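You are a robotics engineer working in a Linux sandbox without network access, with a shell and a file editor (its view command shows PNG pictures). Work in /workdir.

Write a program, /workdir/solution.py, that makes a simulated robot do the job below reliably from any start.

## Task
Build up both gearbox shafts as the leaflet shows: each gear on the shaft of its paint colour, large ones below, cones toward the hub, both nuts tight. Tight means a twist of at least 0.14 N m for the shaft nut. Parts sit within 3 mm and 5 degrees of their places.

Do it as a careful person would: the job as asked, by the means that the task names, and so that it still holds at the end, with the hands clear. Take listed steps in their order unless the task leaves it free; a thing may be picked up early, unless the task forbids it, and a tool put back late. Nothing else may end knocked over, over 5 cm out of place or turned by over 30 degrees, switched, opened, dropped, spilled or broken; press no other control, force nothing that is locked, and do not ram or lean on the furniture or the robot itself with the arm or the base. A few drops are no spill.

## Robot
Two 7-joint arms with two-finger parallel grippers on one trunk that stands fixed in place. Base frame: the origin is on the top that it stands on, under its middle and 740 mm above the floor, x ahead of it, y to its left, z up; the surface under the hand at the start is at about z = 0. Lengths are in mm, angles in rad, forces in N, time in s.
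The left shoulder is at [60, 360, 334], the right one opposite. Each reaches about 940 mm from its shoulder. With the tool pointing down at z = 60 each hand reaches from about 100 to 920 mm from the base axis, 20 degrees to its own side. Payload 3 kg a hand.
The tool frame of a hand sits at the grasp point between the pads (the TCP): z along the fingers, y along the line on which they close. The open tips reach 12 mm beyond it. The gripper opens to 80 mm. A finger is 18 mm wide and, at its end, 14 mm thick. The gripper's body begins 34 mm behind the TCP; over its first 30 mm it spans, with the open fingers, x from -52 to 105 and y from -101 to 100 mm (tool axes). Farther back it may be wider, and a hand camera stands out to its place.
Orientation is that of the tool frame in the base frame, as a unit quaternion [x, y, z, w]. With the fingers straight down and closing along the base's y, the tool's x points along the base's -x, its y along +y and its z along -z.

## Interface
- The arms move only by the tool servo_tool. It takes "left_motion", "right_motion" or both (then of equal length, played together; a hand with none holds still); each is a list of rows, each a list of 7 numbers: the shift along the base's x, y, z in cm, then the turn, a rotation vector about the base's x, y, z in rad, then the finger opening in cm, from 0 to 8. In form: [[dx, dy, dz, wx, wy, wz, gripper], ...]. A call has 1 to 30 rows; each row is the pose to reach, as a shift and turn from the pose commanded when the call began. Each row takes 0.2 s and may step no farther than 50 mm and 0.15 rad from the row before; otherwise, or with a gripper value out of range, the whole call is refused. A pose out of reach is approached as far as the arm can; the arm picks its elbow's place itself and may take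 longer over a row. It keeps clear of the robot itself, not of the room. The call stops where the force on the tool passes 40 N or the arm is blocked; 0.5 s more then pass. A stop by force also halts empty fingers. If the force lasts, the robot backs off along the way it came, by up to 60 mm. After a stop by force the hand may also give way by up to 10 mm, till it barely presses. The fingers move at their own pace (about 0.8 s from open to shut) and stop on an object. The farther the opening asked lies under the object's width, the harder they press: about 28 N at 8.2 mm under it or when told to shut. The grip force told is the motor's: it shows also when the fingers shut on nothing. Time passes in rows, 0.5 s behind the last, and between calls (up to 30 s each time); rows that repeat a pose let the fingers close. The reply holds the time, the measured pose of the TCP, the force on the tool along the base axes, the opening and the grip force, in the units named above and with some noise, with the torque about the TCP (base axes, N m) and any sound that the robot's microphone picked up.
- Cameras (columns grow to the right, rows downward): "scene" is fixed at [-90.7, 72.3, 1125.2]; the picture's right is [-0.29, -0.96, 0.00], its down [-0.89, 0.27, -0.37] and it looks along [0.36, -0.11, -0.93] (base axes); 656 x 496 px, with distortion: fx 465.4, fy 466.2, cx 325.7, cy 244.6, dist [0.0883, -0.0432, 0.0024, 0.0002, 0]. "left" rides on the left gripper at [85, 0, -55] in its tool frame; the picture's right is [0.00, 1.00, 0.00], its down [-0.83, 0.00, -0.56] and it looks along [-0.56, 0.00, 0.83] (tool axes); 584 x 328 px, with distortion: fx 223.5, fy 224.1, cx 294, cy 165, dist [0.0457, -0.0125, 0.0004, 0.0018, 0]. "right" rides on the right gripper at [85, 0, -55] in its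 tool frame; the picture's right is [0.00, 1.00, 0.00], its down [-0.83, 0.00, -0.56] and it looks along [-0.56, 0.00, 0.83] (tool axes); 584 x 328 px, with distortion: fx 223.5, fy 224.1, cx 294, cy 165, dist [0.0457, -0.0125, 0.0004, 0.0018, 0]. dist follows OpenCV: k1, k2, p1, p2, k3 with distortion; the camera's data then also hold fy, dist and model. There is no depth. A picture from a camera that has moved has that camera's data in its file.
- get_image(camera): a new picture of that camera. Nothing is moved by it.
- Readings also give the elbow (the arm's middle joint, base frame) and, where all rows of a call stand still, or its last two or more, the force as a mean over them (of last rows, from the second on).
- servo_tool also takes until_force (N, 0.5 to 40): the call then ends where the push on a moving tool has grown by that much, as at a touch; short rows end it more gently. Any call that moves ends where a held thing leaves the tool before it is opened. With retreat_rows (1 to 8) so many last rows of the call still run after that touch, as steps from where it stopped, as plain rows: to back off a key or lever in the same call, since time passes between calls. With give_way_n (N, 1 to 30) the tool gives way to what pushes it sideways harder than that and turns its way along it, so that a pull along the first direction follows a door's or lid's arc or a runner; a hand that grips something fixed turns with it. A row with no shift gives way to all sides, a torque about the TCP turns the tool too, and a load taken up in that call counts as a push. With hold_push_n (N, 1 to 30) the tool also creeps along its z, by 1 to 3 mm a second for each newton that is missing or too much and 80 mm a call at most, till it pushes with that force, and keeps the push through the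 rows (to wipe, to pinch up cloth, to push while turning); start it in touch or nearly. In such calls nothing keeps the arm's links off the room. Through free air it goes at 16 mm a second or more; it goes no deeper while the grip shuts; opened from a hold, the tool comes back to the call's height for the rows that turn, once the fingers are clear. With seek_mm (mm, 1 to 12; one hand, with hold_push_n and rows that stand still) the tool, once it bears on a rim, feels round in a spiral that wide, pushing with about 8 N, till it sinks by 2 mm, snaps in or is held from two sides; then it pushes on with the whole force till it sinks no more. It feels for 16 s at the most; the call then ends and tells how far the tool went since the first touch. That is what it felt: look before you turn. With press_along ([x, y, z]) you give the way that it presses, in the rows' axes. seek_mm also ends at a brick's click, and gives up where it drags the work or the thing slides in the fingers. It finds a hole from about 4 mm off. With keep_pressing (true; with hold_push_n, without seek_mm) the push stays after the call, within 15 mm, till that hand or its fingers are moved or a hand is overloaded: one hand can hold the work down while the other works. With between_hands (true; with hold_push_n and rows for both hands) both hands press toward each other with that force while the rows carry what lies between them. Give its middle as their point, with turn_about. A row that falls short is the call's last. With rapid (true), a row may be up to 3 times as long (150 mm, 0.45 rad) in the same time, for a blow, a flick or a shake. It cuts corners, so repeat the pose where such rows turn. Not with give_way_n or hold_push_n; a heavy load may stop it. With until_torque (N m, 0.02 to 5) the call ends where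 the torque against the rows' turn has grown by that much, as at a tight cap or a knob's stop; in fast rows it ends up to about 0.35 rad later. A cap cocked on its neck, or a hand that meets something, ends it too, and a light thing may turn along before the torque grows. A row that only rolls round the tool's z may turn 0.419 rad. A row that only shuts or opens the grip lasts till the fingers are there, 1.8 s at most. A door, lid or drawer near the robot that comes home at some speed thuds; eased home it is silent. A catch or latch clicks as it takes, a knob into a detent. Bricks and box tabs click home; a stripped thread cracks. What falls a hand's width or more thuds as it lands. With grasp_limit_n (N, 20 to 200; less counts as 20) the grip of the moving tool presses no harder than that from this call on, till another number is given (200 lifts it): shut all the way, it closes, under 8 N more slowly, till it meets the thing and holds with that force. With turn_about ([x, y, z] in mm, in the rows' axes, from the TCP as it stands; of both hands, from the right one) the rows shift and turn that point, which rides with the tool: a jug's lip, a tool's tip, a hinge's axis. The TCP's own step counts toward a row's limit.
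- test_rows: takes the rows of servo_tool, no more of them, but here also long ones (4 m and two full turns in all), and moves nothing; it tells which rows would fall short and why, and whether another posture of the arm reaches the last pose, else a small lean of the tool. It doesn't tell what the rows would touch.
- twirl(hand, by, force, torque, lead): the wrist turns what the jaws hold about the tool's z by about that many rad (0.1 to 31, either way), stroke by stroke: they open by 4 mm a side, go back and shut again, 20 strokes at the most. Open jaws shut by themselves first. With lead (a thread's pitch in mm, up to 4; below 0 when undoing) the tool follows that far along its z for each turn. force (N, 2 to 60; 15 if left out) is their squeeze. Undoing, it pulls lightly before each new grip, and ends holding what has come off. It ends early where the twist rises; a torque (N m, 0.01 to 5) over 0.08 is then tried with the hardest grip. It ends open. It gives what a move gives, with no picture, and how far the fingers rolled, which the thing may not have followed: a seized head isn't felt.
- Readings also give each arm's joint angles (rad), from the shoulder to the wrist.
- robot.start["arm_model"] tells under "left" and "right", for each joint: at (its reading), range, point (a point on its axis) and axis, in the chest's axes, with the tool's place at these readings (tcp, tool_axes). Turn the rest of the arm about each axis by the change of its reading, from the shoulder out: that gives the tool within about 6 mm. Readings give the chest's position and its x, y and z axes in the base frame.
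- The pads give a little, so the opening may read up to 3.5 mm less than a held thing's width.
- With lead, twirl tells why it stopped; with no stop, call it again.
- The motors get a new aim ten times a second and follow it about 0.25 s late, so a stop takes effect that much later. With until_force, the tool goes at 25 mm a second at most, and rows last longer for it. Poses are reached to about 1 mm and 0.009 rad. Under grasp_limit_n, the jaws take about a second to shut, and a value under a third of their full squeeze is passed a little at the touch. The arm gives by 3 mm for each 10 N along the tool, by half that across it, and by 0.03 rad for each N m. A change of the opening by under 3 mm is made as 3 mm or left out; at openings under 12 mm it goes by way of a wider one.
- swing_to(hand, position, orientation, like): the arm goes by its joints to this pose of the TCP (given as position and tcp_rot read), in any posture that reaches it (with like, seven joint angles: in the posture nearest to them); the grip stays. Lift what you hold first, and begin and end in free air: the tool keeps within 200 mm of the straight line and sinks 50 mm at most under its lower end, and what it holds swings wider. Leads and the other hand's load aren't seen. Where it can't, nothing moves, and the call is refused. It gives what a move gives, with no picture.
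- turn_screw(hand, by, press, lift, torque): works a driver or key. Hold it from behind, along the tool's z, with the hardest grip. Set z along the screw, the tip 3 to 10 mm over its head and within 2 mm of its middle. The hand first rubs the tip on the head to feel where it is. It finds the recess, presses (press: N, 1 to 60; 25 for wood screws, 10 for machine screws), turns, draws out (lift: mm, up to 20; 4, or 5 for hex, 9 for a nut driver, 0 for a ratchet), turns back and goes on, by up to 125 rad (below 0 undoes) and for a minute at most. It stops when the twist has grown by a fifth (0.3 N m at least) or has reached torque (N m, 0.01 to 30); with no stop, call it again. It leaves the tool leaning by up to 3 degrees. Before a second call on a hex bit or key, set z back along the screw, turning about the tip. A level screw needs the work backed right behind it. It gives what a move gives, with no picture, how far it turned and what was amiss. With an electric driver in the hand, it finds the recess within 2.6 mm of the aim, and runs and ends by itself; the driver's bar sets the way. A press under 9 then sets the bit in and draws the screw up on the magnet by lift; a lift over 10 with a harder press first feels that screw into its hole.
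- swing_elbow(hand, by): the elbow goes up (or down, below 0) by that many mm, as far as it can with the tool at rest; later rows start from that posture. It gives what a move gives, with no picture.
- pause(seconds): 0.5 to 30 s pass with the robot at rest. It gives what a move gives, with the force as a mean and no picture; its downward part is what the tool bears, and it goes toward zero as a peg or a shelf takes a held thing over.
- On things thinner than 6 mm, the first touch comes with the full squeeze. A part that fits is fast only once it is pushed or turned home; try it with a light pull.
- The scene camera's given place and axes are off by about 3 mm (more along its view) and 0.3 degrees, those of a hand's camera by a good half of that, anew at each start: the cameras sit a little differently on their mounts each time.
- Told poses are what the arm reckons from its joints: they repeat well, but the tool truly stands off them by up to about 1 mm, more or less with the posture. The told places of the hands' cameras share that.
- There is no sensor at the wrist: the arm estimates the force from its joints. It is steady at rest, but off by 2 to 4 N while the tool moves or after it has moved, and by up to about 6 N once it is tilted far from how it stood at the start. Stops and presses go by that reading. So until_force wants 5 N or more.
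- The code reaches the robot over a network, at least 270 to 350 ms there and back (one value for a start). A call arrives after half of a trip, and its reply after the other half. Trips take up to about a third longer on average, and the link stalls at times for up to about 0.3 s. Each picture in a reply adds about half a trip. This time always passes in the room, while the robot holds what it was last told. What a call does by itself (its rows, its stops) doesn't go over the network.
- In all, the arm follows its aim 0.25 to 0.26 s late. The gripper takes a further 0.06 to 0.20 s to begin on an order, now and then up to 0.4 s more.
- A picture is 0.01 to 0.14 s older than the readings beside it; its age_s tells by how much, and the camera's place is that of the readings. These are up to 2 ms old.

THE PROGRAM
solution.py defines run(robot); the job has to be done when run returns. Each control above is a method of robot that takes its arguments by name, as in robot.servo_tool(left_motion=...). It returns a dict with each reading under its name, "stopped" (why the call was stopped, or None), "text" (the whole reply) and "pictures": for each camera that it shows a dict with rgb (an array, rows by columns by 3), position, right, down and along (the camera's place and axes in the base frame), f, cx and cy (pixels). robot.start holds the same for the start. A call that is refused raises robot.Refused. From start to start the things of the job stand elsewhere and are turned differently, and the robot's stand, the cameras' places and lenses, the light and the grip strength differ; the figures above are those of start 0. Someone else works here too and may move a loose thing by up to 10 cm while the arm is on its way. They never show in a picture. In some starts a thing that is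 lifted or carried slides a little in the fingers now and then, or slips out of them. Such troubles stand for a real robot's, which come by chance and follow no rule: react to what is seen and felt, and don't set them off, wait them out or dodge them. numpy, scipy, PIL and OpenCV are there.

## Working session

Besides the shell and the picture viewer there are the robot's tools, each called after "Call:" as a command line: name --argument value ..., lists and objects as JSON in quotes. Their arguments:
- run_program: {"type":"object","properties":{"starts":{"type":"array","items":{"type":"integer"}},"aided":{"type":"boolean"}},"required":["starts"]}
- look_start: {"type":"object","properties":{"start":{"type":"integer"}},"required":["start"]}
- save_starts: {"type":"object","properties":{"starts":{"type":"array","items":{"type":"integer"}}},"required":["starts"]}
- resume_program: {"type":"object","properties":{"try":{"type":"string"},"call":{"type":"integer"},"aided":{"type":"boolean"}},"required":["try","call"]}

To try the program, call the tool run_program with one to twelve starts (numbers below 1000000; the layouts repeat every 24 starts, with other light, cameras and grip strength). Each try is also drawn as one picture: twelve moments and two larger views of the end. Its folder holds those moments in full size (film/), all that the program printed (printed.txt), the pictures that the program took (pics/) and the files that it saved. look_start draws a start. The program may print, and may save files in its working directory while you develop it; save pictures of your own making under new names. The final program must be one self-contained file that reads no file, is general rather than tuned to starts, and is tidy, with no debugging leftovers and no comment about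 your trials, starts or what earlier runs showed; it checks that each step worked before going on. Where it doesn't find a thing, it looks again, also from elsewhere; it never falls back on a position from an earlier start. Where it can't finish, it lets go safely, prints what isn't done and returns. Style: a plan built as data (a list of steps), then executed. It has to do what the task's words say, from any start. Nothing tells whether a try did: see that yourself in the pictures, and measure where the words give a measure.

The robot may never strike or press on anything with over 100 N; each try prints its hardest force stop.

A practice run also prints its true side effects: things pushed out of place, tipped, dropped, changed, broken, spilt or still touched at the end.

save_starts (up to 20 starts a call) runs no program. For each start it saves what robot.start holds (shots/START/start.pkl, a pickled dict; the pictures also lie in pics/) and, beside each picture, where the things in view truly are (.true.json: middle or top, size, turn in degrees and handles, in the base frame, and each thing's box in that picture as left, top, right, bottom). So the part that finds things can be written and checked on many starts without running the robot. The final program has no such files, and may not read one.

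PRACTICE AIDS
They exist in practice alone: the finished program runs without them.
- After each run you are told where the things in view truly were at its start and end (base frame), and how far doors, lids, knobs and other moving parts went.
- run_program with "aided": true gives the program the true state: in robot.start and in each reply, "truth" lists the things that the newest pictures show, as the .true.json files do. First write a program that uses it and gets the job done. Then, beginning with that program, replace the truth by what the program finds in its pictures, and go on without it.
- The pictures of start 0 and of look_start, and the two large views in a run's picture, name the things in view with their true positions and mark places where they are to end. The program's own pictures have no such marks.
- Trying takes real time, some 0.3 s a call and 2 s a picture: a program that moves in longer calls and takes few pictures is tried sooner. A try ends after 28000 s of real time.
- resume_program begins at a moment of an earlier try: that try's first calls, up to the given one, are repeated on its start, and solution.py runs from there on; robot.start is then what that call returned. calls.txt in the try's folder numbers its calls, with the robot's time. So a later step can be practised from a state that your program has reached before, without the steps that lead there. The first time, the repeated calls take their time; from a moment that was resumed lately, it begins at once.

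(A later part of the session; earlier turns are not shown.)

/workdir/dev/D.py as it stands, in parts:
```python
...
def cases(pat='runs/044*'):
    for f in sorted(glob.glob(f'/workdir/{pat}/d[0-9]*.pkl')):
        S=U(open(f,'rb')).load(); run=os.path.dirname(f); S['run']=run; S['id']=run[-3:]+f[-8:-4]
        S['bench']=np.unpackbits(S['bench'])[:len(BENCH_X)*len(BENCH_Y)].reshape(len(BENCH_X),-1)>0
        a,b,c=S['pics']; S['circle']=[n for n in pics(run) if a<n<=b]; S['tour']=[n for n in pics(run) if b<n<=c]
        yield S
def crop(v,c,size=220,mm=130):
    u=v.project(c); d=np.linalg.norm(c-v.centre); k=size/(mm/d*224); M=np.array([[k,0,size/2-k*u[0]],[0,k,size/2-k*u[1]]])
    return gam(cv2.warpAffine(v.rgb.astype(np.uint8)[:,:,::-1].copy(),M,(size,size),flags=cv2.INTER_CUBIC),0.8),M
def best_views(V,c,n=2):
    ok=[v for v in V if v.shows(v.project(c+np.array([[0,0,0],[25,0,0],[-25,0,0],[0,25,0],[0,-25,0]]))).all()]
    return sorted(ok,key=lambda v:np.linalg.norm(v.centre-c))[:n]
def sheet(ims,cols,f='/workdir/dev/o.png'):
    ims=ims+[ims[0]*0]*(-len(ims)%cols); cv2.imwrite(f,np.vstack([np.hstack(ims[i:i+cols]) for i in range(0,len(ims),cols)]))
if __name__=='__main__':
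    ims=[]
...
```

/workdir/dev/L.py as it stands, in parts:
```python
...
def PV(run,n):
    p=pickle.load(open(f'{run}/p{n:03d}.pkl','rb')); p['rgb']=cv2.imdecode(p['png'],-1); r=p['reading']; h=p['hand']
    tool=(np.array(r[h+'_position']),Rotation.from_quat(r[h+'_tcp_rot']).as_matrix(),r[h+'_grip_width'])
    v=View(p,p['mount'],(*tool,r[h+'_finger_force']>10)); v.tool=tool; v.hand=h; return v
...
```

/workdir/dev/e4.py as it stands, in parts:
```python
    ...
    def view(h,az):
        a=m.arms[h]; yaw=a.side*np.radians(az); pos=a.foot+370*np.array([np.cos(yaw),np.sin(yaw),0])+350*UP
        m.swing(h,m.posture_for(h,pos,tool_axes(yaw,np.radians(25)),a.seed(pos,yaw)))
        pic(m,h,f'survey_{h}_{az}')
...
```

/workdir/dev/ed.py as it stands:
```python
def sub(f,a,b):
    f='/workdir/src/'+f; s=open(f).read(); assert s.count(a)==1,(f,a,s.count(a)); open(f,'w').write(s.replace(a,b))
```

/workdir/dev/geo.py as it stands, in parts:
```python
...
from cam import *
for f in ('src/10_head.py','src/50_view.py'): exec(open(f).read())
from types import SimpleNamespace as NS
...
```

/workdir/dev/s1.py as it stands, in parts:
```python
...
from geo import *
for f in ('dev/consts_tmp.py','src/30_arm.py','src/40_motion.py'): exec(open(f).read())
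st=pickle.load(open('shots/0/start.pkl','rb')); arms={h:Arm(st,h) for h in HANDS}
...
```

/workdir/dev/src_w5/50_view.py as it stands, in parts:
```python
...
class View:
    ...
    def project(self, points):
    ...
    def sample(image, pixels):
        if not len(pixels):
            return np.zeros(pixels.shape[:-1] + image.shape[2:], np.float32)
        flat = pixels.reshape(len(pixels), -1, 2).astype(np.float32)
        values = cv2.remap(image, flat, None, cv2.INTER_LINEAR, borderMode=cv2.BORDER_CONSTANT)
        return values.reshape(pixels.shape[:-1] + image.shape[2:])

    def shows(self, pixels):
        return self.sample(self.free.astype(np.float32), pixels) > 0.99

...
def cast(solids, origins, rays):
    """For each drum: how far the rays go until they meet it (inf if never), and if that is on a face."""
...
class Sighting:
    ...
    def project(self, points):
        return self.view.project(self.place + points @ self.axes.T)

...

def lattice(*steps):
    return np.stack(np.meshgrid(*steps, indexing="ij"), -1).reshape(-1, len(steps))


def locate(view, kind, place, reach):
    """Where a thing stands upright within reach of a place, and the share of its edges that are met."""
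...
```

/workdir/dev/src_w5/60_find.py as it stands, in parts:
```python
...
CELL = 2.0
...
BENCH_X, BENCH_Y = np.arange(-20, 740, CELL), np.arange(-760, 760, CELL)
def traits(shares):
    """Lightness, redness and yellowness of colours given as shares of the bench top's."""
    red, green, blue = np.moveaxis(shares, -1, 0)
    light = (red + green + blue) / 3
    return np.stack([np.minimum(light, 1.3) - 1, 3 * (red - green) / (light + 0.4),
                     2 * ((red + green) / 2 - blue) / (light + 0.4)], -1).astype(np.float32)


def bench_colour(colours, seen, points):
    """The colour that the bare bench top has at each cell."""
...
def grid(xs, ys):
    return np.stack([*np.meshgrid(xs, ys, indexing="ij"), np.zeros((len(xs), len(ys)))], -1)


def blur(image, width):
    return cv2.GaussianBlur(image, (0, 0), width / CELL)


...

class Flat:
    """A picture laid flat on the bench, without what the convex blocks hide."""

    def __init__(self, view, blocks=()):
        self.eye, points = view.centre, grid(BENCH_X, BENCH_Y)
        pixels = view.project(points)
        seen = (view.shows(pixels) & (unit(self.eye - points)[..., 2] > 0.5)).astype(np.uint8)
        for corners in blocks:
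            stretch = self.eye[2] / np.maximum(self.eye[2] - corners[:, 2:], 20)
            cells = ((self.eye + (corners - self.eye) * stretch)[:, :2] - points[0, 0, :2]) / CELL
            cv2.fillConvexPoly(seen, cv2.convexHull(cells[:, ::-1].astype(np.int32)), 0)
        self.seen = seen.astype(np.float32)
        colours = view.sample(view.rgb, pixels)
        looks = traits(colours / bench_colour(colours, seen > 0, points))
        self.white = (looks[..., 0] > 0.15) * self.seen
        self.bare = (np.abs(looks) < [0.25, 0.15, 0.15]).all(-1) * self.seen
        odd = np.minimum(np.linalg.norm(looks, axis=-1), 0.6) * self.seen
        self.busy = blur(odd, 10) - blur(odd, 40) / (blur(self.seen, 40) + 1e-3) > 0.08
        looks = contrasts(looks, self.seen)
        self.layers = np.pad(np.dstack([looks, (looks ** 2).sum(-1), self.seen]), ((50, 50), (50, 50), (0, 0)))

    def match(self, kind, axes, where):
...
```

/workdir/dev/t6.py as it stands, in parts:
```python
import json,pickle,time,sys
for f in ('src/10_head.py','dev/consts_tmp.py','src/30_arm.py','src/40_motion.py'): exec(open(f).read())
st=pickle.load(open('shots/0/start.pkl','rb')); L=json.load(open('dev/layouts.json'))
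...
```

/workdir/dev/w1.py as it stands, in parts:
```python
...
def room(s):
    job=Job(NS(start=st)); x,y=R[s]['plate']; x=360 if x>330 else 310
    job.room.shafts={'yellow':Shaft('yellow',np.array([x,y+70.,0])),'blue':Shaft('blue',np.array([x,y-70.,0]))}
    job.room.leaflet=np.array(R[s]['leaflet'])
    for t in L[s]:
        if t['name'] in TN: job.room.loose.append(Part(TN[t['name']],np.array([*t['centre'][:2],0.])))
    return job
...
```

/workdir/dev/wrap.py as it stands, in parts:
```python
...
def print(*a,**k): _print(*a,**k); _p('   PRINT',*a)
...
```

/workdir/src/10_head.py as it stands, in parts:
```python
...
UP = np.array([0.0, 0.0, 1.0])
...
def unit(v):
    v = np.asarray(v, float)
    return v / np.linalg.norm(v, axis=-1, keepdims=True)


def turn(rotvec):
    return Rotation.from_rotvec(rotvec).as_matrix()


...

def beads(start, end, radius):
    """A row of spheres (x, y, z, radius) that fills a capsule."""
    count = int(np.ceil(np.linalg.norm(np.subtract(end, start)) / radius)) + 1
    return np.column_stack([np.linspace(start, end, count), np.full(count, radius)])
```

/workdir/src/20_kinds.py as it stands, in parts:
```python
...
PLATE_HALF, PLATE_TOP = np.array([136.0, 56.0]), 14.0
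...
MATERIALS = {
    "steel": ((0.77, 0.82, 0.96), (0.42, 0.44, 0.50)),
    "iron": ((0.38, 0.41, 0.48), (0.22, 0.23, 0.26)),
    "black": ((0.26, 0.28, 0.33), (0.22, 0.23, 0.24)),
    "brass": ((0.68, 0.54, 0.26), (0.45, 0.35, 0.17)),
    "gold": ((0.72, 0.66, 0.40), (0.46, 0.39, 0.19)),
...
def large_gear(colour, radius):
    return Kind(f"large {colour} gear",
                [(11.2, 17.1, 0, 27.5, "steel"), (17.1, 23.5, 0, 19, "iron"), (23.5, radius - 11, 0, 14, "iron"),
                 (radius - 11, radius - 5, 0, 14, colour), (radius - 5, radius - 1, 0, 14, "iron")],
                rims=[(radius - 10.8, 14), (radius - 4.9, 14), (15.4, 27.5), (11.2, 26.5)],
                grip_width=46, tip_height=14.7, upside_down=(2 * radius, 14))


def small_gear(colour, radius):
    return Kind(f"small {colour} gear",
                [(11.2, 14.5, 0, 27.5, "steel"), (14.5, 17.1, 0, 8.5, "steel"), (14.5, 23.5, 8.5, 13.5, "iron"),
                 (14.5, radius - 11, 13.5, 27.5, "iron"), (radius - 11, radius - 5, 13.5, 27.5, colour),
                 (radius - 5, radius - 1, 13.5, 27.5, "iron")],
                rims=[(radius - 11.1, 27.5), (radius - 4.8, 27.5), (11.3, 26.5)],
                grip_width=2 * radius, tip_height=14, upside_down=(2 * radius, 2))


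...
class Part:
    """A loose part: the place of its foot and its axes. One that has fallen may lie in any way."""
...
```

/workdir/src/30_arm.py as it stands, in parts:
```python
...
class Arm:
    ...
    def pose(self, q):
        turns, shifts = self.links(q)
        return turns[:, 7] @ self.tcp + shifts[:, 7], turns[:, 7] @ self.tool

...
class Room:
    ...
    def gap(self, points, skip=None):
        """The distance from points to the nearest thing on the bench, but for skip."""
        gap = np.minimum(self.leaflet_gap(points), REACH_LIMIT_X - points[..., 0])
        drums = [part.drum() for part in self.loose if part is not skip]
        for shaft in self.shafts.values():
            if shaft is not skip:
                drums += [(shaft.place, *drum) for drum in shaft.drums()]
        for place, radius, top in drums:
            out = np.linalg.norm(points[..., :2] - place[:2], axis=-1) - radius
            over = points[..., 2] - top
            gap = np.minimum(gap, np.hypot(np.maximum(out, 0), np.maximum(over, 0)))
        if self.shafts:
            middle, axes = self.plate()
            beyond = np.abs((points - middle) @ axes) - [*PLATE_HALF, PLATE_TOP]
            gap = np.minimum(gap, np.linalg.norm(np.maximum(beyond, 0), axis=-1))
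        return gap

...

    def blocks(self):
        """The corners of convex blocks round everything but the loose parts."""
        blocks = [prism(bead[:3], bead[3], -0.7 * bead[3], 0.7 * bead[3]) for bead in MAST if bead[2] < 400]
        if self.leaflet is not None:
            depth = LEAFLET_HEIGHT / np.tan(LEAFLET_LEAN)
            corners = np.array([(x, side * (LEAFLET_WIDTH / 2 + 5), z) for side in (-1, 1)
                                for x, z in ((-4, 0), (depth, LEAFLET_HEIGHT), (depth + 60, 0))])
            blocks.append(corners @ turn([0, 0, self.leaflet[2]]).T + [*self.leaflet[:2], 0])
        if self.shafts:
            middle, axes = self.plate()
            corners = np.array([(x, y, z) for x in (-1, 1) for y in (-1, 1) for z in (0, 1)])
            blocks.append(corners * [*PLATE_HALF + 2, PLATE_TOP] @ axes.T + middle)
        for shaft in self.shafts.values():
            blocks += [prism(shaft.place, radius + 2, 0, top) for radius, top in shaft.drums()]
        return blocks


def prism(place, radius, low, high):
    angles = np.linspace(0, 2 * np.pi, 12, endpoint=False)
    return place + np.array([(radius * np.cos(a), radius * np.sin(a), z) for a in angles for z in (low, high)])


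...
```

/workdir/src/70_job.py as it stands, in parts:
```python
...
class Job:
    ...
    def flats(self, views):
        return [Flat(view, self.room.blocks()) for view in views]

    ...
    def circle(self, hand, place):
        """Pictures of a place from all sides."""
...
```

View /workdir/dev/o.png

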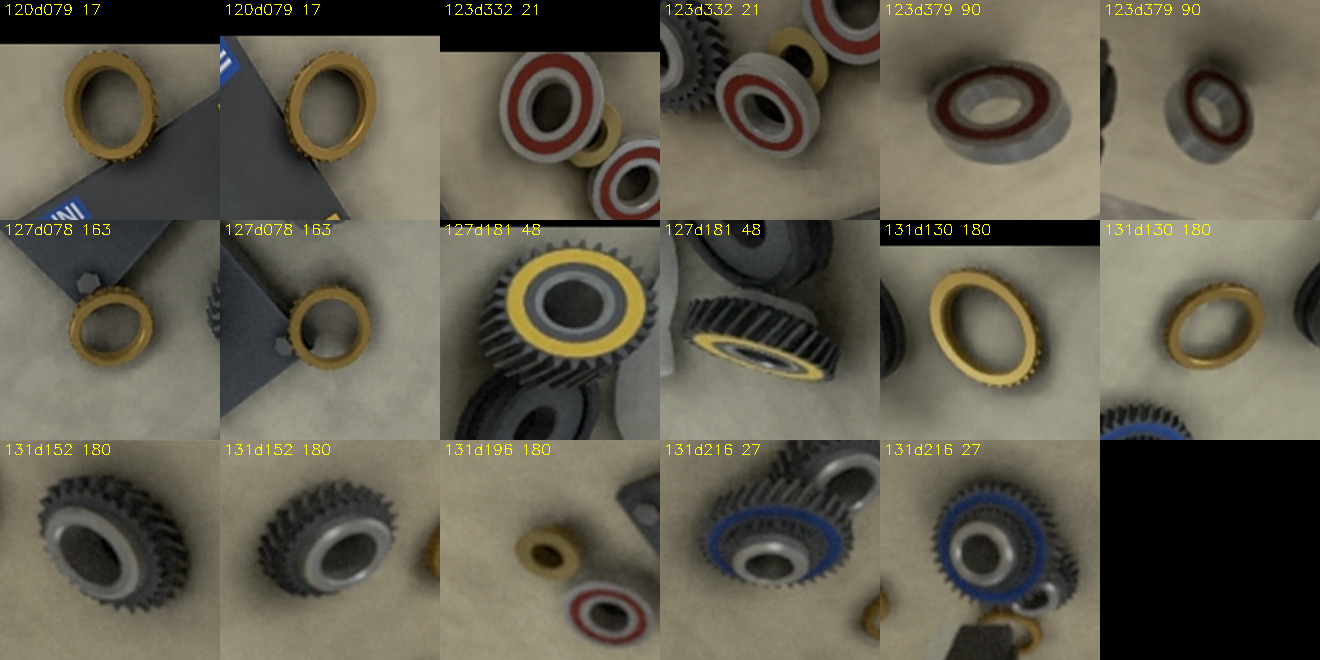

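```bash
cd /workdir && python - <<'E'
import sys; sys.path.insert(0,'dev')
from ed import sub
f='20_kinds.py'
sub(f,'''[(11.2, 17.1, 0, 27.5, "steel"), (17.1, 23.5, 0, 19, "iron"), (23.5, radius - 11, 0, 14, "iron"),
                 (radius - 11, radius - 5, 0, 14, colour), (radius - 5, radius - 1, 0, 14, "iron")],''',
'''[(11.2, 17.1, 0, 27.5, "steel"), (17.1, 23.5, 0, 19, "iron"), (23.5, radius - 1, 0, 13.9, "iron"),
                 (radius - 11, radius - 5, 12.5, 14, colour)],''')
sub(f,'''                 (14.5, radius - 11, 13.5, 27.5, "iron"), (radius - 11, radius - 5, 13.5, 27.5, colour),
                 (radius - 5, radius - 1, 13.5, 27.5, "iron")],''','''                 (14.5, radius - 1, 13.5, 27.4, "iron"), (radius - 11, radius - 5, 26, 27.5, colour)],''')
f='30_arm.py'
sub(f,'''    def blocks(self):
        """The corners of convex blocks round everything but the loose parts."""''','''    def plate_block(self):
        middle, axes = self.plate()
        return lattice([-1, 1], [-1, 1], [0, 1]) * [*PLATE_HALF + 2, PLATE_TOP] @ axes.T + middle

    def blocks(self):
        """The corners of convex blocks round the mast, the leaflet and the shafts."""''')
sub(f,'''        if self.shafts:
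            middle, axes = self.plate()
            corners = np.array([(x, y, z) for x in (-1, 1) for y in (-1, 1) for z in (0, 1)])
            blocks.append(corners * [*PLATE_HALF + 2, PLATE_TOP] @ axes.T + middle)
''','')
sub('50_view.py','''def lattice(*steps):
    return np.stack(np.meshgrid(*steps, indexing="ij"), -1).reshape(-1, len(steps))


''','')
sub('10_head.py','''def beads(''','''def lattice(*steps):
    return np.stack(np.meshgrid(*steps, indexing="ij"), -1).reshape(-1, len(steps))


def beads(''')
f='60_find.py'
sub(f,'''class Flat:
    """A picture laid flat on the bench, without what the convex blocks hide."""

    def __init__(self, view, blocks=()):
        self.eye, points = view.centre, grid(BENCH_X, BENCH_Y)
        pixels = view.project(points)
        seen = (view.shows(pixels) & (unit(self.eye - points)[..., 2] > 0.5)).astype(np.uint8)
        for corners in blocks:
            stretch = self.eye[2] / np.maximum(self.eye[2] - corners[:, 2:], 20)
            cells = ((self.eye + (corners - self.eye) * stretch)[:, :2] - points[0, 0, :2]) / CELL
            cv2.fillConvexPoly(seen, cv2.convexHull(cells[:, ::-1].astype(np.int32)), 0)
        self.seen = seen.astype(np.float32)
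        colours = view.sample(view.rgb, pixels)
        looks = traits(colours / bench_colour(colours, seen > 0, points))''','''def cells_behind(points, eye):
    """The cells of the bench (column, row) that lie behind points."""
    behind = eye + (points - eye) * eye[2] / np.maximum(eye[2] - points[..., 2:], 20)
    return (behind[..., 1::-1] - [BENCH_Y[0], BENCH_X[0]]) / CELL


def hidden(blocks, eye):
    """The cells of the bench that convex blocks hide."""
    cells = np.zeros((len(BENCH_X), len(BENCH_Y)), np.uint8)
    for corners in blocks:
        cv2.fillConvexPoly(cells, cv2.convexHull(np.rint(cells_behind(corners, eye)).astype(np.int32)), 1)
    return cells > 0


class Flat:
    """A picture laid flat on the bench, without what the fixed things of the room hide."""

    def __init__(self, view, room):
        self.eye, points = view.centre, grid(BENCH_X, BENCH_Y)
        pixels = view.project(points)
        seen = view.shows(pixels) & (unit(self.eye - points)[..., 2] > 0.5)
        seen &= ~hidden(room.blocks() + ([room.plate_block()] if room.shafts else []), self.eye)
        self.seen = seen.astype(np.float32)
        colours = view.sample(view.rgb, pixels)
        looks = traits(colours / bench_colour(colours, seen, points))''')
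sub('70_job.py','[Flat(view, self.room.blocks()) for view in views]','[Flat(view, self.room) for view in views]')
E
cat > src/65_stray.py <<'E'


# ---------------------------------------------------------------- finding a part that has fallen

BENCH_SHADES = {1.1: 0.0, 0.9: 0.0, 0.72: 0.4, 0.58: 1.2, 0.45: 2.5}       # and how unlikely each is
PLATE_COLOURS = np.array([(0.30, 0.33, 0.38), (0.22, 0.24, 0.27)])


def likeness(shares, colours):
    """How like each of some colours the shares of the bench top's colour are, from 0 to 1."""
    def scaled(values):
        return np.concatenate([np.log(values.mean(-1, keepdims=True) + 0.05) / 0.27,
                               traits(values)[..., 1:] / [0.17, 0.17]], -1).astype(np.float32)
    return 1 / (1 + ((scaled(shares)[..., None, :] - scaled(colours)) ** 2).sum(-1) / 4) ** 2


class Clues:
    """What a picture shows on the bench and the plate, apart from the things that are known."""

    def __init__(self, view, room, bench):
        self.view, self.eye, points = view, view.centre, grid(BENCH_X, BENCH_Y)
        pixels = view.project(points)
        parts = [prism(place * [1, 1, 0], radius + 3, 0, top) for place, radius, top in map(Part.drum, room.loose)]
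        seen = (cv2.dilate(bench.astype(np.uint8), np.ones((7, 7))) > 0) & view.shows(pixels)
        seen &= (unit(self.eye - points)[..., 2] > 0.4) & ~hidden(room.blocks() + parts, self.eye)
        plate = hidden([room.plate_block()], self.eye)
        colour = bench_colour(view.sample(view.rgb, pixels), seen & ~plate, points)
        self.layers = np.dstack([colour, seen * (1 + plate)]).astype(np.float32)

    def odds(self, points, kind):
        """How much likelier (log) each drum's lit and shaded colour is at points than the bare ground."""
        cells = cells_behind(points, self.eye).astype(np.float32)
        layers = cv2.remap(self.layers, cells, None, cv2.INTER_NEAREST, borderMode=cv2.BORDER_CONSTANT)
        shares, ground = self.view.sample(self.view.rgb, self.view.project(points)) / (layers[..., :3] + 1), layers[..., 3:]
        bench = likeness(shares, np.outer(list(BENCH_SHADES), np.ones(3))) * np.exp(-np.array([*BENCH_SHADES.values()]))
        bare = np.where(ground > 1, likeness(shares, PLATE_COLOURS).max(-1, keepdims=True), bench.max(-1, keepdims=True))
        colours = np.array([MATERIALS[name] for *_, name in kind.drums]).reshape(-1, 3)
        return np.log((likeness(shares, colours) + 0.05) / (bare + 0.05)) * (ground > 0), ground[..., 0] > 0


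def odd_places(clues, kind, count):
    """The places where the pictures show most of a kind's colours."""
    points = grid(BENCH_X[::2], BENCH_Y[::2]) + (kind.height / 2 + 4) * UP
    odds, seen = zip(*(clue.odds(points, kind) for clue in clues))
    odd = sum(np.clip(each.max(-1), -0.3, 2) for each in odds) / (sum(seen) + 1)
    odd, places = blur(np.float32(odd), 0.3 * kind.radius), []
    for _ in range(count):
        i, j = np.unravel_index(odd.argmax(), odd.shape)
        places.append(points[i, j])
        cv2.circle(odd, (int(j), int(i)), int(0.8 * kind.radius / CELL), -1, -1)
    return places


def axes_along(direction):
    return Rotation.align_vectors([direction], [UP])[0].as_matrix()


def best_pose(clues, kind, centre, directions, shifts, floors, cell):
    """How well and how a part fits best: along one of the directions, shifted from centre, on one of the floors."""
    inner = int(1.1 * np.hypot(kind.radius, kind.height / 2) / cell)
    outer = inner + int((np.abs(shifts).sum(1).max() + 2 * kind.radius) / cell)
    patches = []
    for clue in clues:
        across = axes_along(centre - clue.eye)[:, :2]
        points = centre + grid(*[np.arange(-outer, outer + 1) * cell] * 2)[..., :2] @ across.T
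        odds, seen = clue.odds(points, kind)
        core = np.s_[outer - inner:outer + inner + 1, outer - inner:outer + inner + 1]
        patches.append((clue.eye, across, points[core] - clue.eye, odds, seen[core].mean()))
    area = np.pi * (kind.radius / cell) ** 2 * (sum(patch[-1] for patch in patches) + 0.3)
    poses = []
    for direction in directions:
        axes = axes_along(direction)
        foot = centre - kind.height / 2 * axes[:, 2]
        moves = np.array([(*shift, floor + kind.depth(axes[2]) - foot[2]) for floor in floors for shift in shifts])
        scores = 0
        for eye, across, rays, odds, _ in patches:
            depth, face = cast(kind.solids, (eye - foot) @ axes, rays @ axes)
            rows, columns = np.nonzero(np.isfinite(depth.min(0)))
            drum = depth.argmin(0)[rows, columns]
            hits = (eye - foot + rays[rows, columns] * depth[drum, rows, columns, None]) @ axes
            normals = np.where(face[drum, rows, columns, None], UP, unit(hits * [1, 1, 0])) @ axes.T
            shaded = normals[:, 2] * -np.sign((normals * rays[rows, columns]).sum(1)) < 0.45
            steps = np.rint(moves @ across / cell).astype(int) + outer - inner
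            scores += odds[rows + steps[:, :1], columns + steps[:, 1:], 2 * drum + shaded].sum(1)
        poses.append((scores.max() / area, Part(kind, foot + moves[scores.argmax()], axes, fallen=True)))
    return sorted(poses, key=lambda pose: -pose[0])


def fit_fallen(clues, kind, place, room):
    """How a part lies near a place, and how well that fits the pictures."""
    directions = [turn([0, 0, yaw]) @ [np.sin(tilt), 0, np.cos(tilt)]
                  for tilt in np.radians(np.arange(0, 181 if kind.upside_down else 91, 15))
                  for yaw in np.linspace(0, 2 * np.pi, int(20 * np.sin(tilt)) + 1, endpoint=False)]
    middle, axes = room.plate()
    floors = [0] + [PLATE_TOP] * bool((np.abs((place - middle) @ axes)[:2] < PLATE_HALF + 15).all())
    cell = kind.radius / 9
    poses = best_pose(clues, kind, place, directions, lattice(*[np.arange(-7, 8) * cell] * 2), floors, cell)
    rivals = [poses[0], next(pose for pose in poses if pose[1].axes[:, 2] @ poses[0][1].axes[:, 2] < 0.7)]
    for step in (0.12, 0.06, 0.03):
        rivals = [best_pose(clues, kind, part.middle(), lattice(*[[-step, 0, step]] * 2, [1]) @ part.axes.T,
                            lattice(*[np.arange(-3, 4) * step * kind.radius / 2] * 2), floors, cell / 2.5)[0]
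                  for _, part in rivals]
    return max(rivals, key=lambda pose: pose[0])
E
cat > dev/k1.py <<'E'
from D import *
def overlay(v,part,size=220):
    im,M=crop(v,part.middle(),size,max(90,3.6*part.kind.radius)); a=np.linspace(0,6.283,40); k=part.kind
    for r,z,col in [(k.radius,k.solids[k.solids[:,1].argmax(),2],(255,0,255)),(k.radius,k.solids[k.solids[:,1].argmax(),3],(0,255,0)),(k.bore,k.height,(0,255,0)),(k.bore,0,(255,0,255))]:
        P=part.place+np.column_stack([r*np.cos(a),r*np.sin(a),0*a+z])@part.axes.T
        for q in v.project(P): cv2.circle(im,tuple(np.round((M@[*q,1])*8).astype(int).tolist()),7,col,-1,cv2.LINE_AA,3)
    return im
if __name__=='__main__':
  ims=[]; C=list(cases())
  for S in C[int(sys.argv[1]):int(sys.argv[2])]:
    t0=time.process_time(); V=[PV(S['run'],n) for n in S['circle']]; kind=S['kind']; room=S['room']
    if not V: continue
    cl=[Clues(v,room,S['bench']) for v in V]
    R=sorted([fit_fallen(cl,kind,p,room) for p in odd_places(cl,kind,2)],key=lambda r:-r[0]); f,p=R[0]; t=S['true']
    tilt=np.degrees(np.arccos(np.clip(p.axes[2,2],-1,1)))
    print(S['id'],kind.name[-11:],[round(float(r[0]),2) for r in R],p.middle().round(1),round(tilt),'|',t and (t['centre'],t['tilt']),round(time.process_time()-t0))
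    B=best_views(V,p.middle())
    for v in (B+V)[:2]:
        im=overlay(v,p); cv2.putText(im,f"{S['id']} {f:.2f} {tilt:.0f}",(3,14),0,0.5,(0,255,255),1); ims.append(im)
  sheet(ims,8,sys.argv[3])
E
export OMP_NUM_THREADS=1 OPENBLAS_NUM_THREADS=1; (python dev/k1.py 27 36 dev/a.png > /tmp/a.txt 2>&1 & python dev/k1.py 36 45 dev/b.png > /tmp/b.txt 2>&1; wait; cat /tmp/a.txt /tmp/b.txt)
```

```text
127d078 ynchro ring [1.02, 0.25] [427.9 -21.7  10.5] 17 | ([428.0, -22.0, 11.0], 163) 2
127d136 bearing [0.55, 0.1] [ 483.2 -123.2    7. ] 0 | ([484.0, -123.0, 7.0], 0) 3
127d158 shaft nut [1.12, 0.58] [288.5 129.7   7. ] 2 | ([289.0, 130.0, 7.0], 0) 3
127d181 yellow gear [0.68, 0.67] [184.2 328.3  23. ] 159 | ([174.0, 279.0, 22.0], 48) 3
127d202 shaft nut [1.2, 0.72] [ 381.2 -159.1    7. ] 2 | ([381.0, -159.0, 7.0], 0) 3
127d224 bearing [0.58, 0.38] [478.  200.8   7. ] 0 | ([478.0, 201.0, 7.0], 0) 2
127d244 l blue gear [1.37, 0.2] [ 403.6 -273.6   14.3] 2 | ([404.0, -273.0, 14.0], 0) 3
127d268 e blue gear [1.07, 0.01] [  13.3 -120.9   14.8] 2 | ([14.0, -120.0, 14.0], 0) 3
131d078 bearing [0.76, 0.41] [259.9  81.2   8.1] 2 | ([260.0, 83.0, 7.0], 0) 2
131d110 shaft nut [1.19, 0.53] [ 338.9 -235.6    7.1] 2 | ([339.0, -234.0, 7.0], 0) 3
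131d130 ynchro ring [0.77, 0.22] [ 258.6 -169.     4.7] 2 | ([258.0, -168.0, 4.0], 180) 2
131d152 l blue gear [1.19, 0.11] [279.7 235.8  14.7] 178 | ([279.0, 237.0, 14.0], 180) 4
131d173 yellow gear [0.55, 0.02] [ 348.8 -233.7   15. ] 2 | ([348.0, -234.0, 14.0], 0) 3
131d196 shaft nut [1.2, 0.78] [258.2 128.2   7.5] 175 | ([255.0, 129.0, 7.0], 180) 3
131d216 e blue gear [0.79, 0.02] [316.1 249.7  27.2] 25 | ([316.0, 250.0, 29.0], 27) 3
131d237 synchro hub [1.42, 1.38] [182.1  23.2  11. ] 0 | ([180.0, 25.0, 11.0], 0) 2
131d256 synchro hub [1.47, 0.57] [ 476.4 -108.4   11. ] 0 | None 2
```

```bash
cd /workdir && export OMP_NUM_THREADS=1 OPENBLAS_NUM_THREADS=1; (python dev/k1.py 0 18 dev/a.png > /tmp/a.txt 2>&1 & (python dev/k1.py 18 27 dev/b.png; python dev/k1.py 45 54 dev/o.png) > /tmp/b.txt 2>&1; wait; cat /tmp/a.txt /tmp/b.txt | cut -c1-110); python -c "
import cv2,numpy as np
cv2.imwrite('dev/b.png',np.vstack([cv2.imread('dev/b.png'),cv2.imread('dev/o.png')]))"
```

```text
120d079 ynchro ring [0.95, 0.26] [286.6   7.3  11.8] 20 | ([286.0, 7.0, 11.0], 17) 2
120d098 yellow gear [0.74, 0.6] [263.4 636.2  29.5] 134 | None 3
120d145 synchro hub [1.63, 0.82] [239.6 293.8  12.3] 2 | ([239.0, 294.0, 11.0], 0) 2
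120d170 synchro hub [1.44, 0.96] [ 64.4 178.4  11. ] 0 | None 2
120d214 shaft nut [1.37, 0.83] [ 212.8 -142.8    6.9] 178 | None 3
120d257 bearing [0.78, 0.5] [365.3 -10.8  32.2] 29 | None 3
120d299 e blue gear [1.05, 0.11] [ 321.8 -244.9   13.8] 0 | None 3
120d345 shaft nut [0.94, 0.39] [605.3 271.8  14.1] 110 | None 3
120d390 bearing [0.83, 0.74] [365.9 -11.2  31.6] 27 | None 3
123d081 synchro hub [1.54, -0.13] [514.  193.4  11. ] 0 | ([515.0, 195.0, 11.0], 0) 3
123d104 yellow gear [1.18, 0.13] [187.  -41.5  14.5] 178 | None 4
123d149 e blue gear [0.22, -0.0] [196.4 -45.9  21.1] 144 | None 3
123d193 l blue gear [0.79, 0.33] [195.4 -38.4  16.9] 173 | None 4
123d239 shaft nut [1.48, 0.68] [216.9  14.3   6.5] 180 | None 3
123d286 yellow gear [0.56, 0.14] [422.9 632.1  29.5] 134 | None 3
123d332 bearing [0.57, 0.29] [225.9  -5.7  14.3] 18 | ([227.0, -4.0, 16.0], 21) 2
123d355 synchro hub [1.53, 0.82] [ 500.2 -118.5   11.9] 2 | ([501.0, -118.0, 11.0], 0) 2
123d379 bearing [0.24, 0.02] [204.5 -43.6  25.9] 78 | ([96.0, -146.0, 25.0], 90) 2
126d079 shaft nut [1.29, 0.53] [ 456.4 -109.1    7. ] 2 | ([457.0, -109.0, 7.0], 0) 3
126d102 synchro hub [1.53, 1.52] [138.1 251.2  11. ] 0 | None 2
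126d148 bearing [0.45, 0.44] [128.8 265.4  10.3] 8 | None 2
126d192 ynchro ring [0.96, 0.21] [310.6  49.   19. ] 2 | None 2
126d237 ynchro ring [0.83, 0.3] [312.4  48.1  19. ] 2 | None 2
126d280 l blue gear [1.3, 0.11] [ 308.6 -103.6   14.9] 4 | None 4
126d326 yellow gear [0.58, 0.05] [509.4 211.3  18.8] 7 | None 3
126d371 e blue gear [1.27, 0.88] [ 213.2 -128.9   14.8] 2 | None 3
126d416 yellow gear [1.11, 0.83] [136.9 249.7  15.6] 176 | None 3
133d081 e blue gear [0.86, -0.01] [ 325.2 -340.6   20.1] 11 | None 4
133d127 yellow gear [1.07, 0.85] [460.5  97.1  14.9] 178 | None 3
133d172 bearing [0.83, 0.45] [ 437.2 -130.    12.6] 13 | None 2
133d216 ynchro ring [0.85, 0.27] [ 472.8 -221.8    5. ] 2 | None 2
133d261 shaft nut [1.21, 0.46] [ 415.  -226.8   13.3] 137 | None 4
133d306 yellow gear [0.99, 0.62] [264.7 106.8  13.8] 0 | None 3
133d350 ynchro ring [0.89, 0.25] [ 472.3 -221.4    5. ] 2 | None 2
133d394 l blue gear [1.18, 0.8] [319.8 147.   13.8] 180 | None 3
133d440 synchro hub [1.67, 0.73] [428.  239.6  11. ] 0 | None 2
```

View /workdir/dev/a.png

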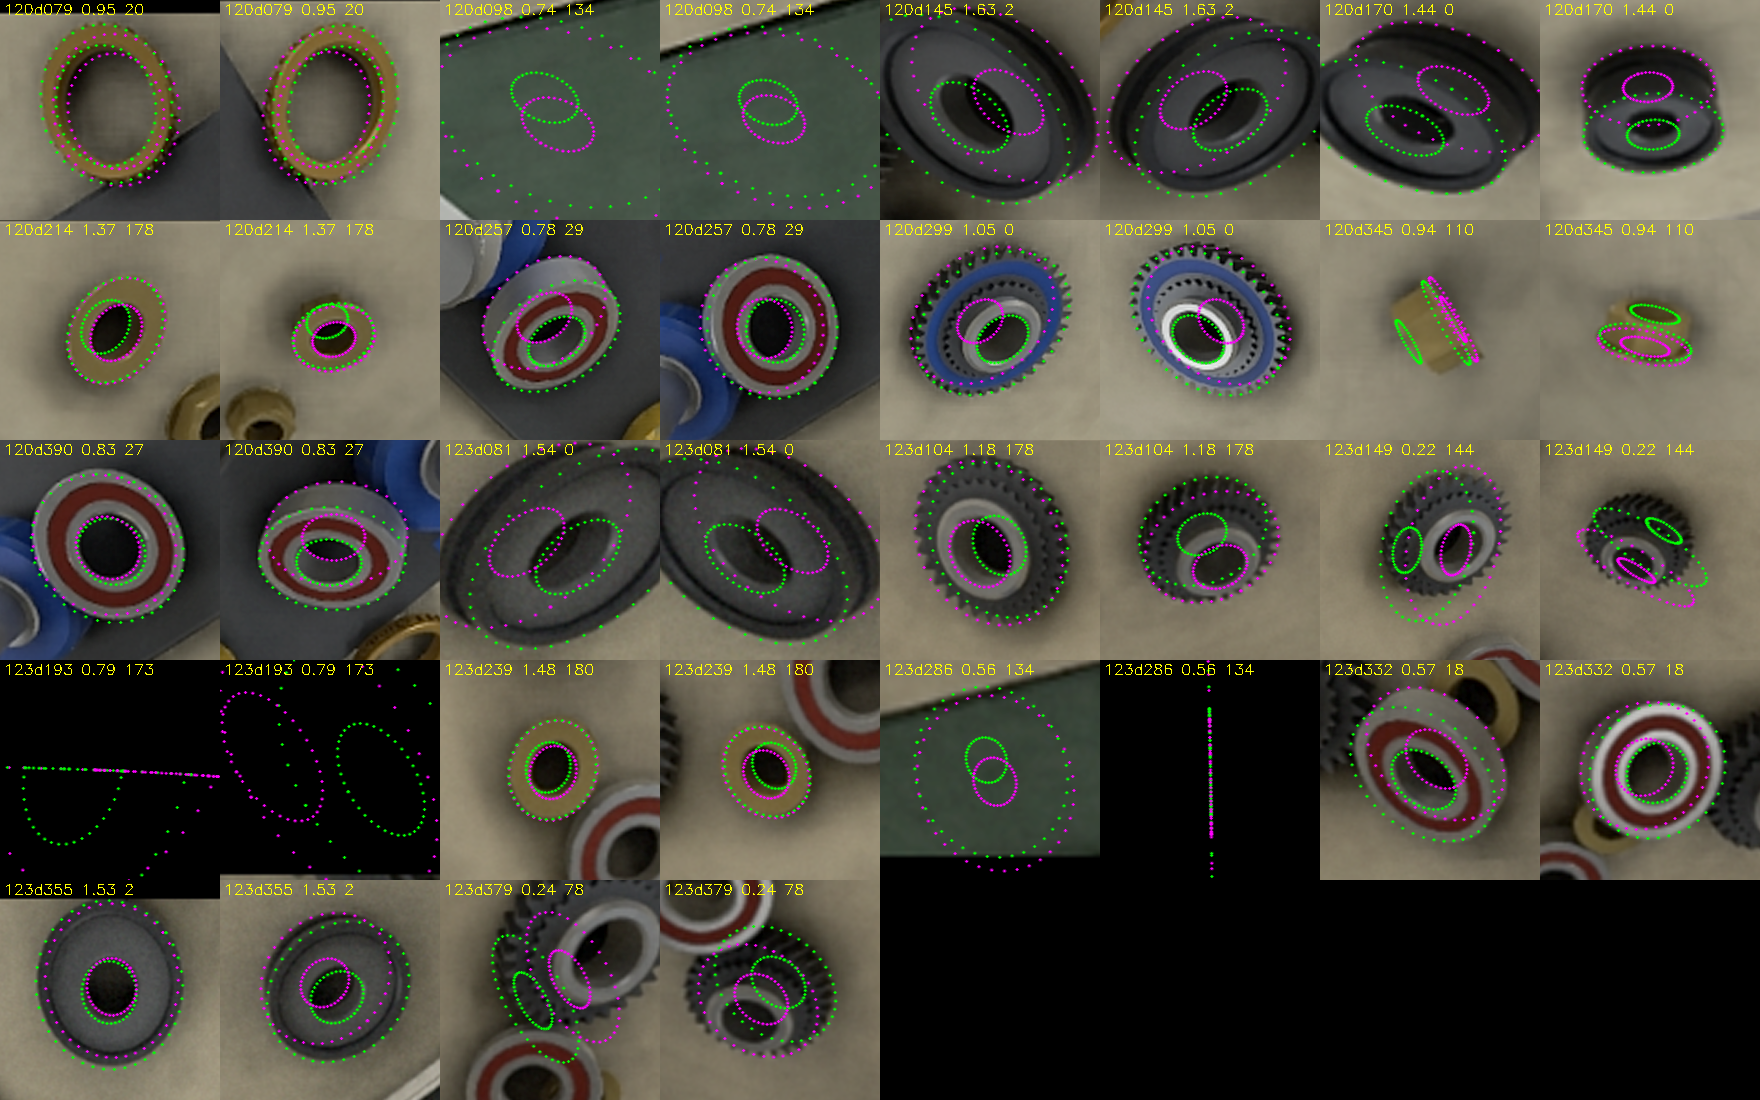

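View /workdir/dev/b.png

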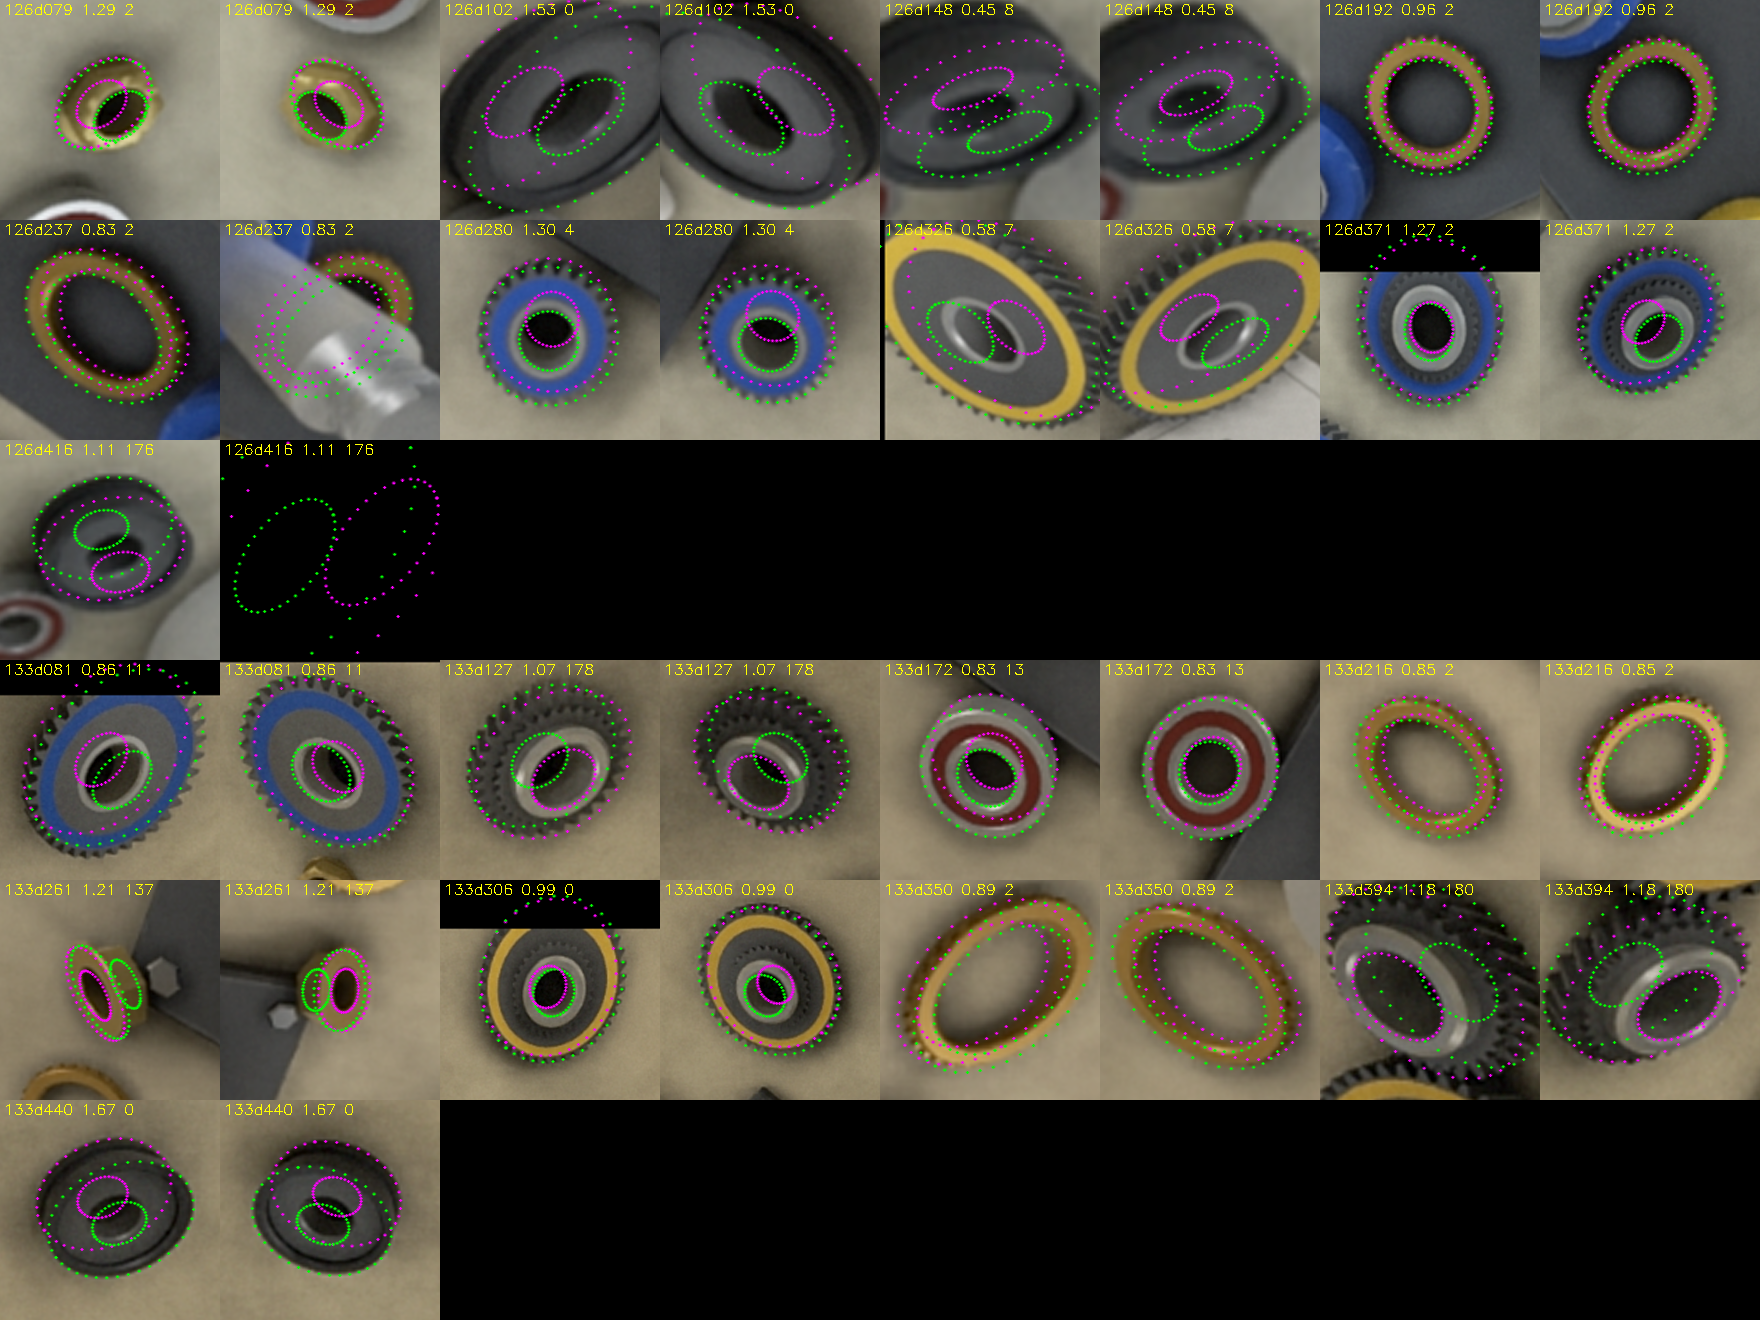

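```bash
cd /workdir && python - <<'E'
import sys; sys.path.insert(0,'dev')
from ed import sub
f='20_kinds.py'
sub(f,'''[(11.2, 17.1, 0, 27.5, "steel"), (17.1, 23.5, 0, 19, "iron"), (23.5, radius - 1, 0, 13.9, "iron"),
                 (radius - 11, radius - 5, 12.5, 14, colour)],''',
'''[(11.2, 14.5, 0, 19, "steel"), (11.2, 17.1, 19, 27.5, "steel"), (14.5, 23.5, 14, 19, "iron"),
                 (14.5, radius - 1, 0.1, 13.9, "iron"), (radius - 11, radius - 5, 0, 14, colour)],''')
sub('65_stray.py','.sum(-1) / 4) ** 2','.sum(-1) / 8) ** 4')
E
cat > dev/k2.py <<'E'
from k1 import *
C=list(cases()); ims=[]
for S in C:
    if S['id'] not in sys.argv[1:]: continue
    V=[PV(S['run'],n) for n in S['circle']]; kind=S['kind']; room=S['room']
    cl=[Clues(v,room,S['bench']) for v in V]
    R=sorted([fit_fallen(cl,kind,p,room) for p in odd_places(cl,kind,2)],key=lambda r:-r[0]); f,p=R[0]; t=S['true']
    riv=best_pose(cl,kind,p.middle(),lattice(*[[-.15,0,.15]]*2,[-1])@p.axes.T,lattice(*[np.arange(-6,7.)]*2),[0],kind.radius/22)[0][0]
    print(S['id'],kind.name[-11:],[round(float(r[0]),2) for r in R],'flip',round(float(riv),2),p.middle().round(1),round(np.degrees(np.arccos(np.clip(p.axes[2,2],-1,1)))),'|',t and (t['centre'],t['tilt']))
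E
export OMP_NUM_THREADS=1 OPENBLAS_NUM_THREADS=1; (python dev/k2.py 120d098 123d286 126d326 133d081 120d214 123d239 126d079 127d158 131d196 131d110 120d299 133d306 > /tmp/a.txt 2>&1 & python dev/k2.py 127d136 127d224 123d332 131d173 131d216 131d130 126d192 131d152 126d280 120d257 126d148 131d078 > /tmp/b.txt 2>&1; wait; cat /tmp/a.txt /tmp/b.txt | cut -c1-130)
```

```text
120d098 yellow gear [0.72, 0.53] flip 0.55 [170.6 322.5  13.8] 180 | None
120d214 shaft nut [1.57, 0.7] flip 1.31 [ 212.8 -142.8    6.9] 178 | None
120d299 e blue gear [1.08, 0.11] flip 0.35 [ 321.8 -244.9   13.8] 0 | None
123d239 shaft nut [1.71, 0.53] flip 1.44 [216.9  14.3   6.5] 180 | None
123d286 yellow gear [0.35, 0.04] flip 0.33 [420.4 612.6  22.5] 13 | None
126d079 shaft nut [1.45, 0.44] flip 1.27 [ 456.4 -109.1    7. ] 2 | ([457.0, -109.0, 7.0], 0)
126d326 yellow gear [0.79, -0.02] flip 0.53 [507.6 207.3  14.3] 178 | None
127d158 shaft nut [1.28, 0.42] flip 1.04 [288.9 129.9   7. ] 2 | ([289.0, 130.0, 7.0], 0)
131d110 shaft nut [1.29, 0.41] flip 1.05 [ 338.9 -235.6    7.1] 2 | ([339.0, -234.0, 7.0], 0)
131d196 shaft nut [1.32, 0.85] flip 1.13 [258.2 128.2   7.5] 175 | ([255.0, 129.0, 7.0], 180)
133d081 e blue gear [1.2, -0.02] flip 0.85 [ 325.4 -338.2   14.3] 178 | None
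133d306 yellow gear [1.06, 0.39] flip 0.5 [265.3 107.4  14.9] 2 | None
120d257 bearing [0.87, 0.56] flip 0.33 [365.3 -10.8  31.6] 27 | None
123d332 bearing [0.58, 0.33] flip 0.57 [225.9  -5.7  14.3] 18 | ([227.0, -4.0, 16.0], 21)
126d148 bearing [0.5, 0.49] flip 0.5 [128.5 263.4  11.7] 11 | None
126d192 ynchro ring [0.99, 0.18] flip 0.75 [309.8  49.   18.7] 2 | None
126d280 l blue gear [1.32, 0.11] flip 0.55 [ 308.6 -103.6   14.9] 4 | None
127d136 bearing [0.56, 0.0] flip 0.51 [ 482.9 -123.5    7.7] 2 | ([484.0, -123.0, 7.0], 0)
127d224 bearing [0.57, 0.01] flip 0.56 [478.  200.8   7. ] 0 | ([478.0, 201.0, 7.0], 0)
131d078 bearing [0.78, 0.48] flip 0.72 [259.9  81.2   8.1] 2 | ([260.0, 83.0, 7.0], 0)
131d130 ynchro ring [0.82, 0.16] flip 0.82 [ 258.6 -169.     4.7] 2 | ([258.0, -168.0, 4.0], 180)
131d152 l blue gear [1.25, 0.11] flip 0.39 [280.2 235.8  14.7] 178 | ([279.0, 237.0, 14.0], 180)
131d173 yellow gear [0.58, 0.01] flip -0.08 [ 348.8 -233.1   15.4] 2 | ([348.0, -234.0, 14.0], 0)
131d216 e blue gear [0.82, 0.02] flip 0.5 [316.1 249.7  27.1] 25 | ([316.0, 250.0, 29.0], 27)
```

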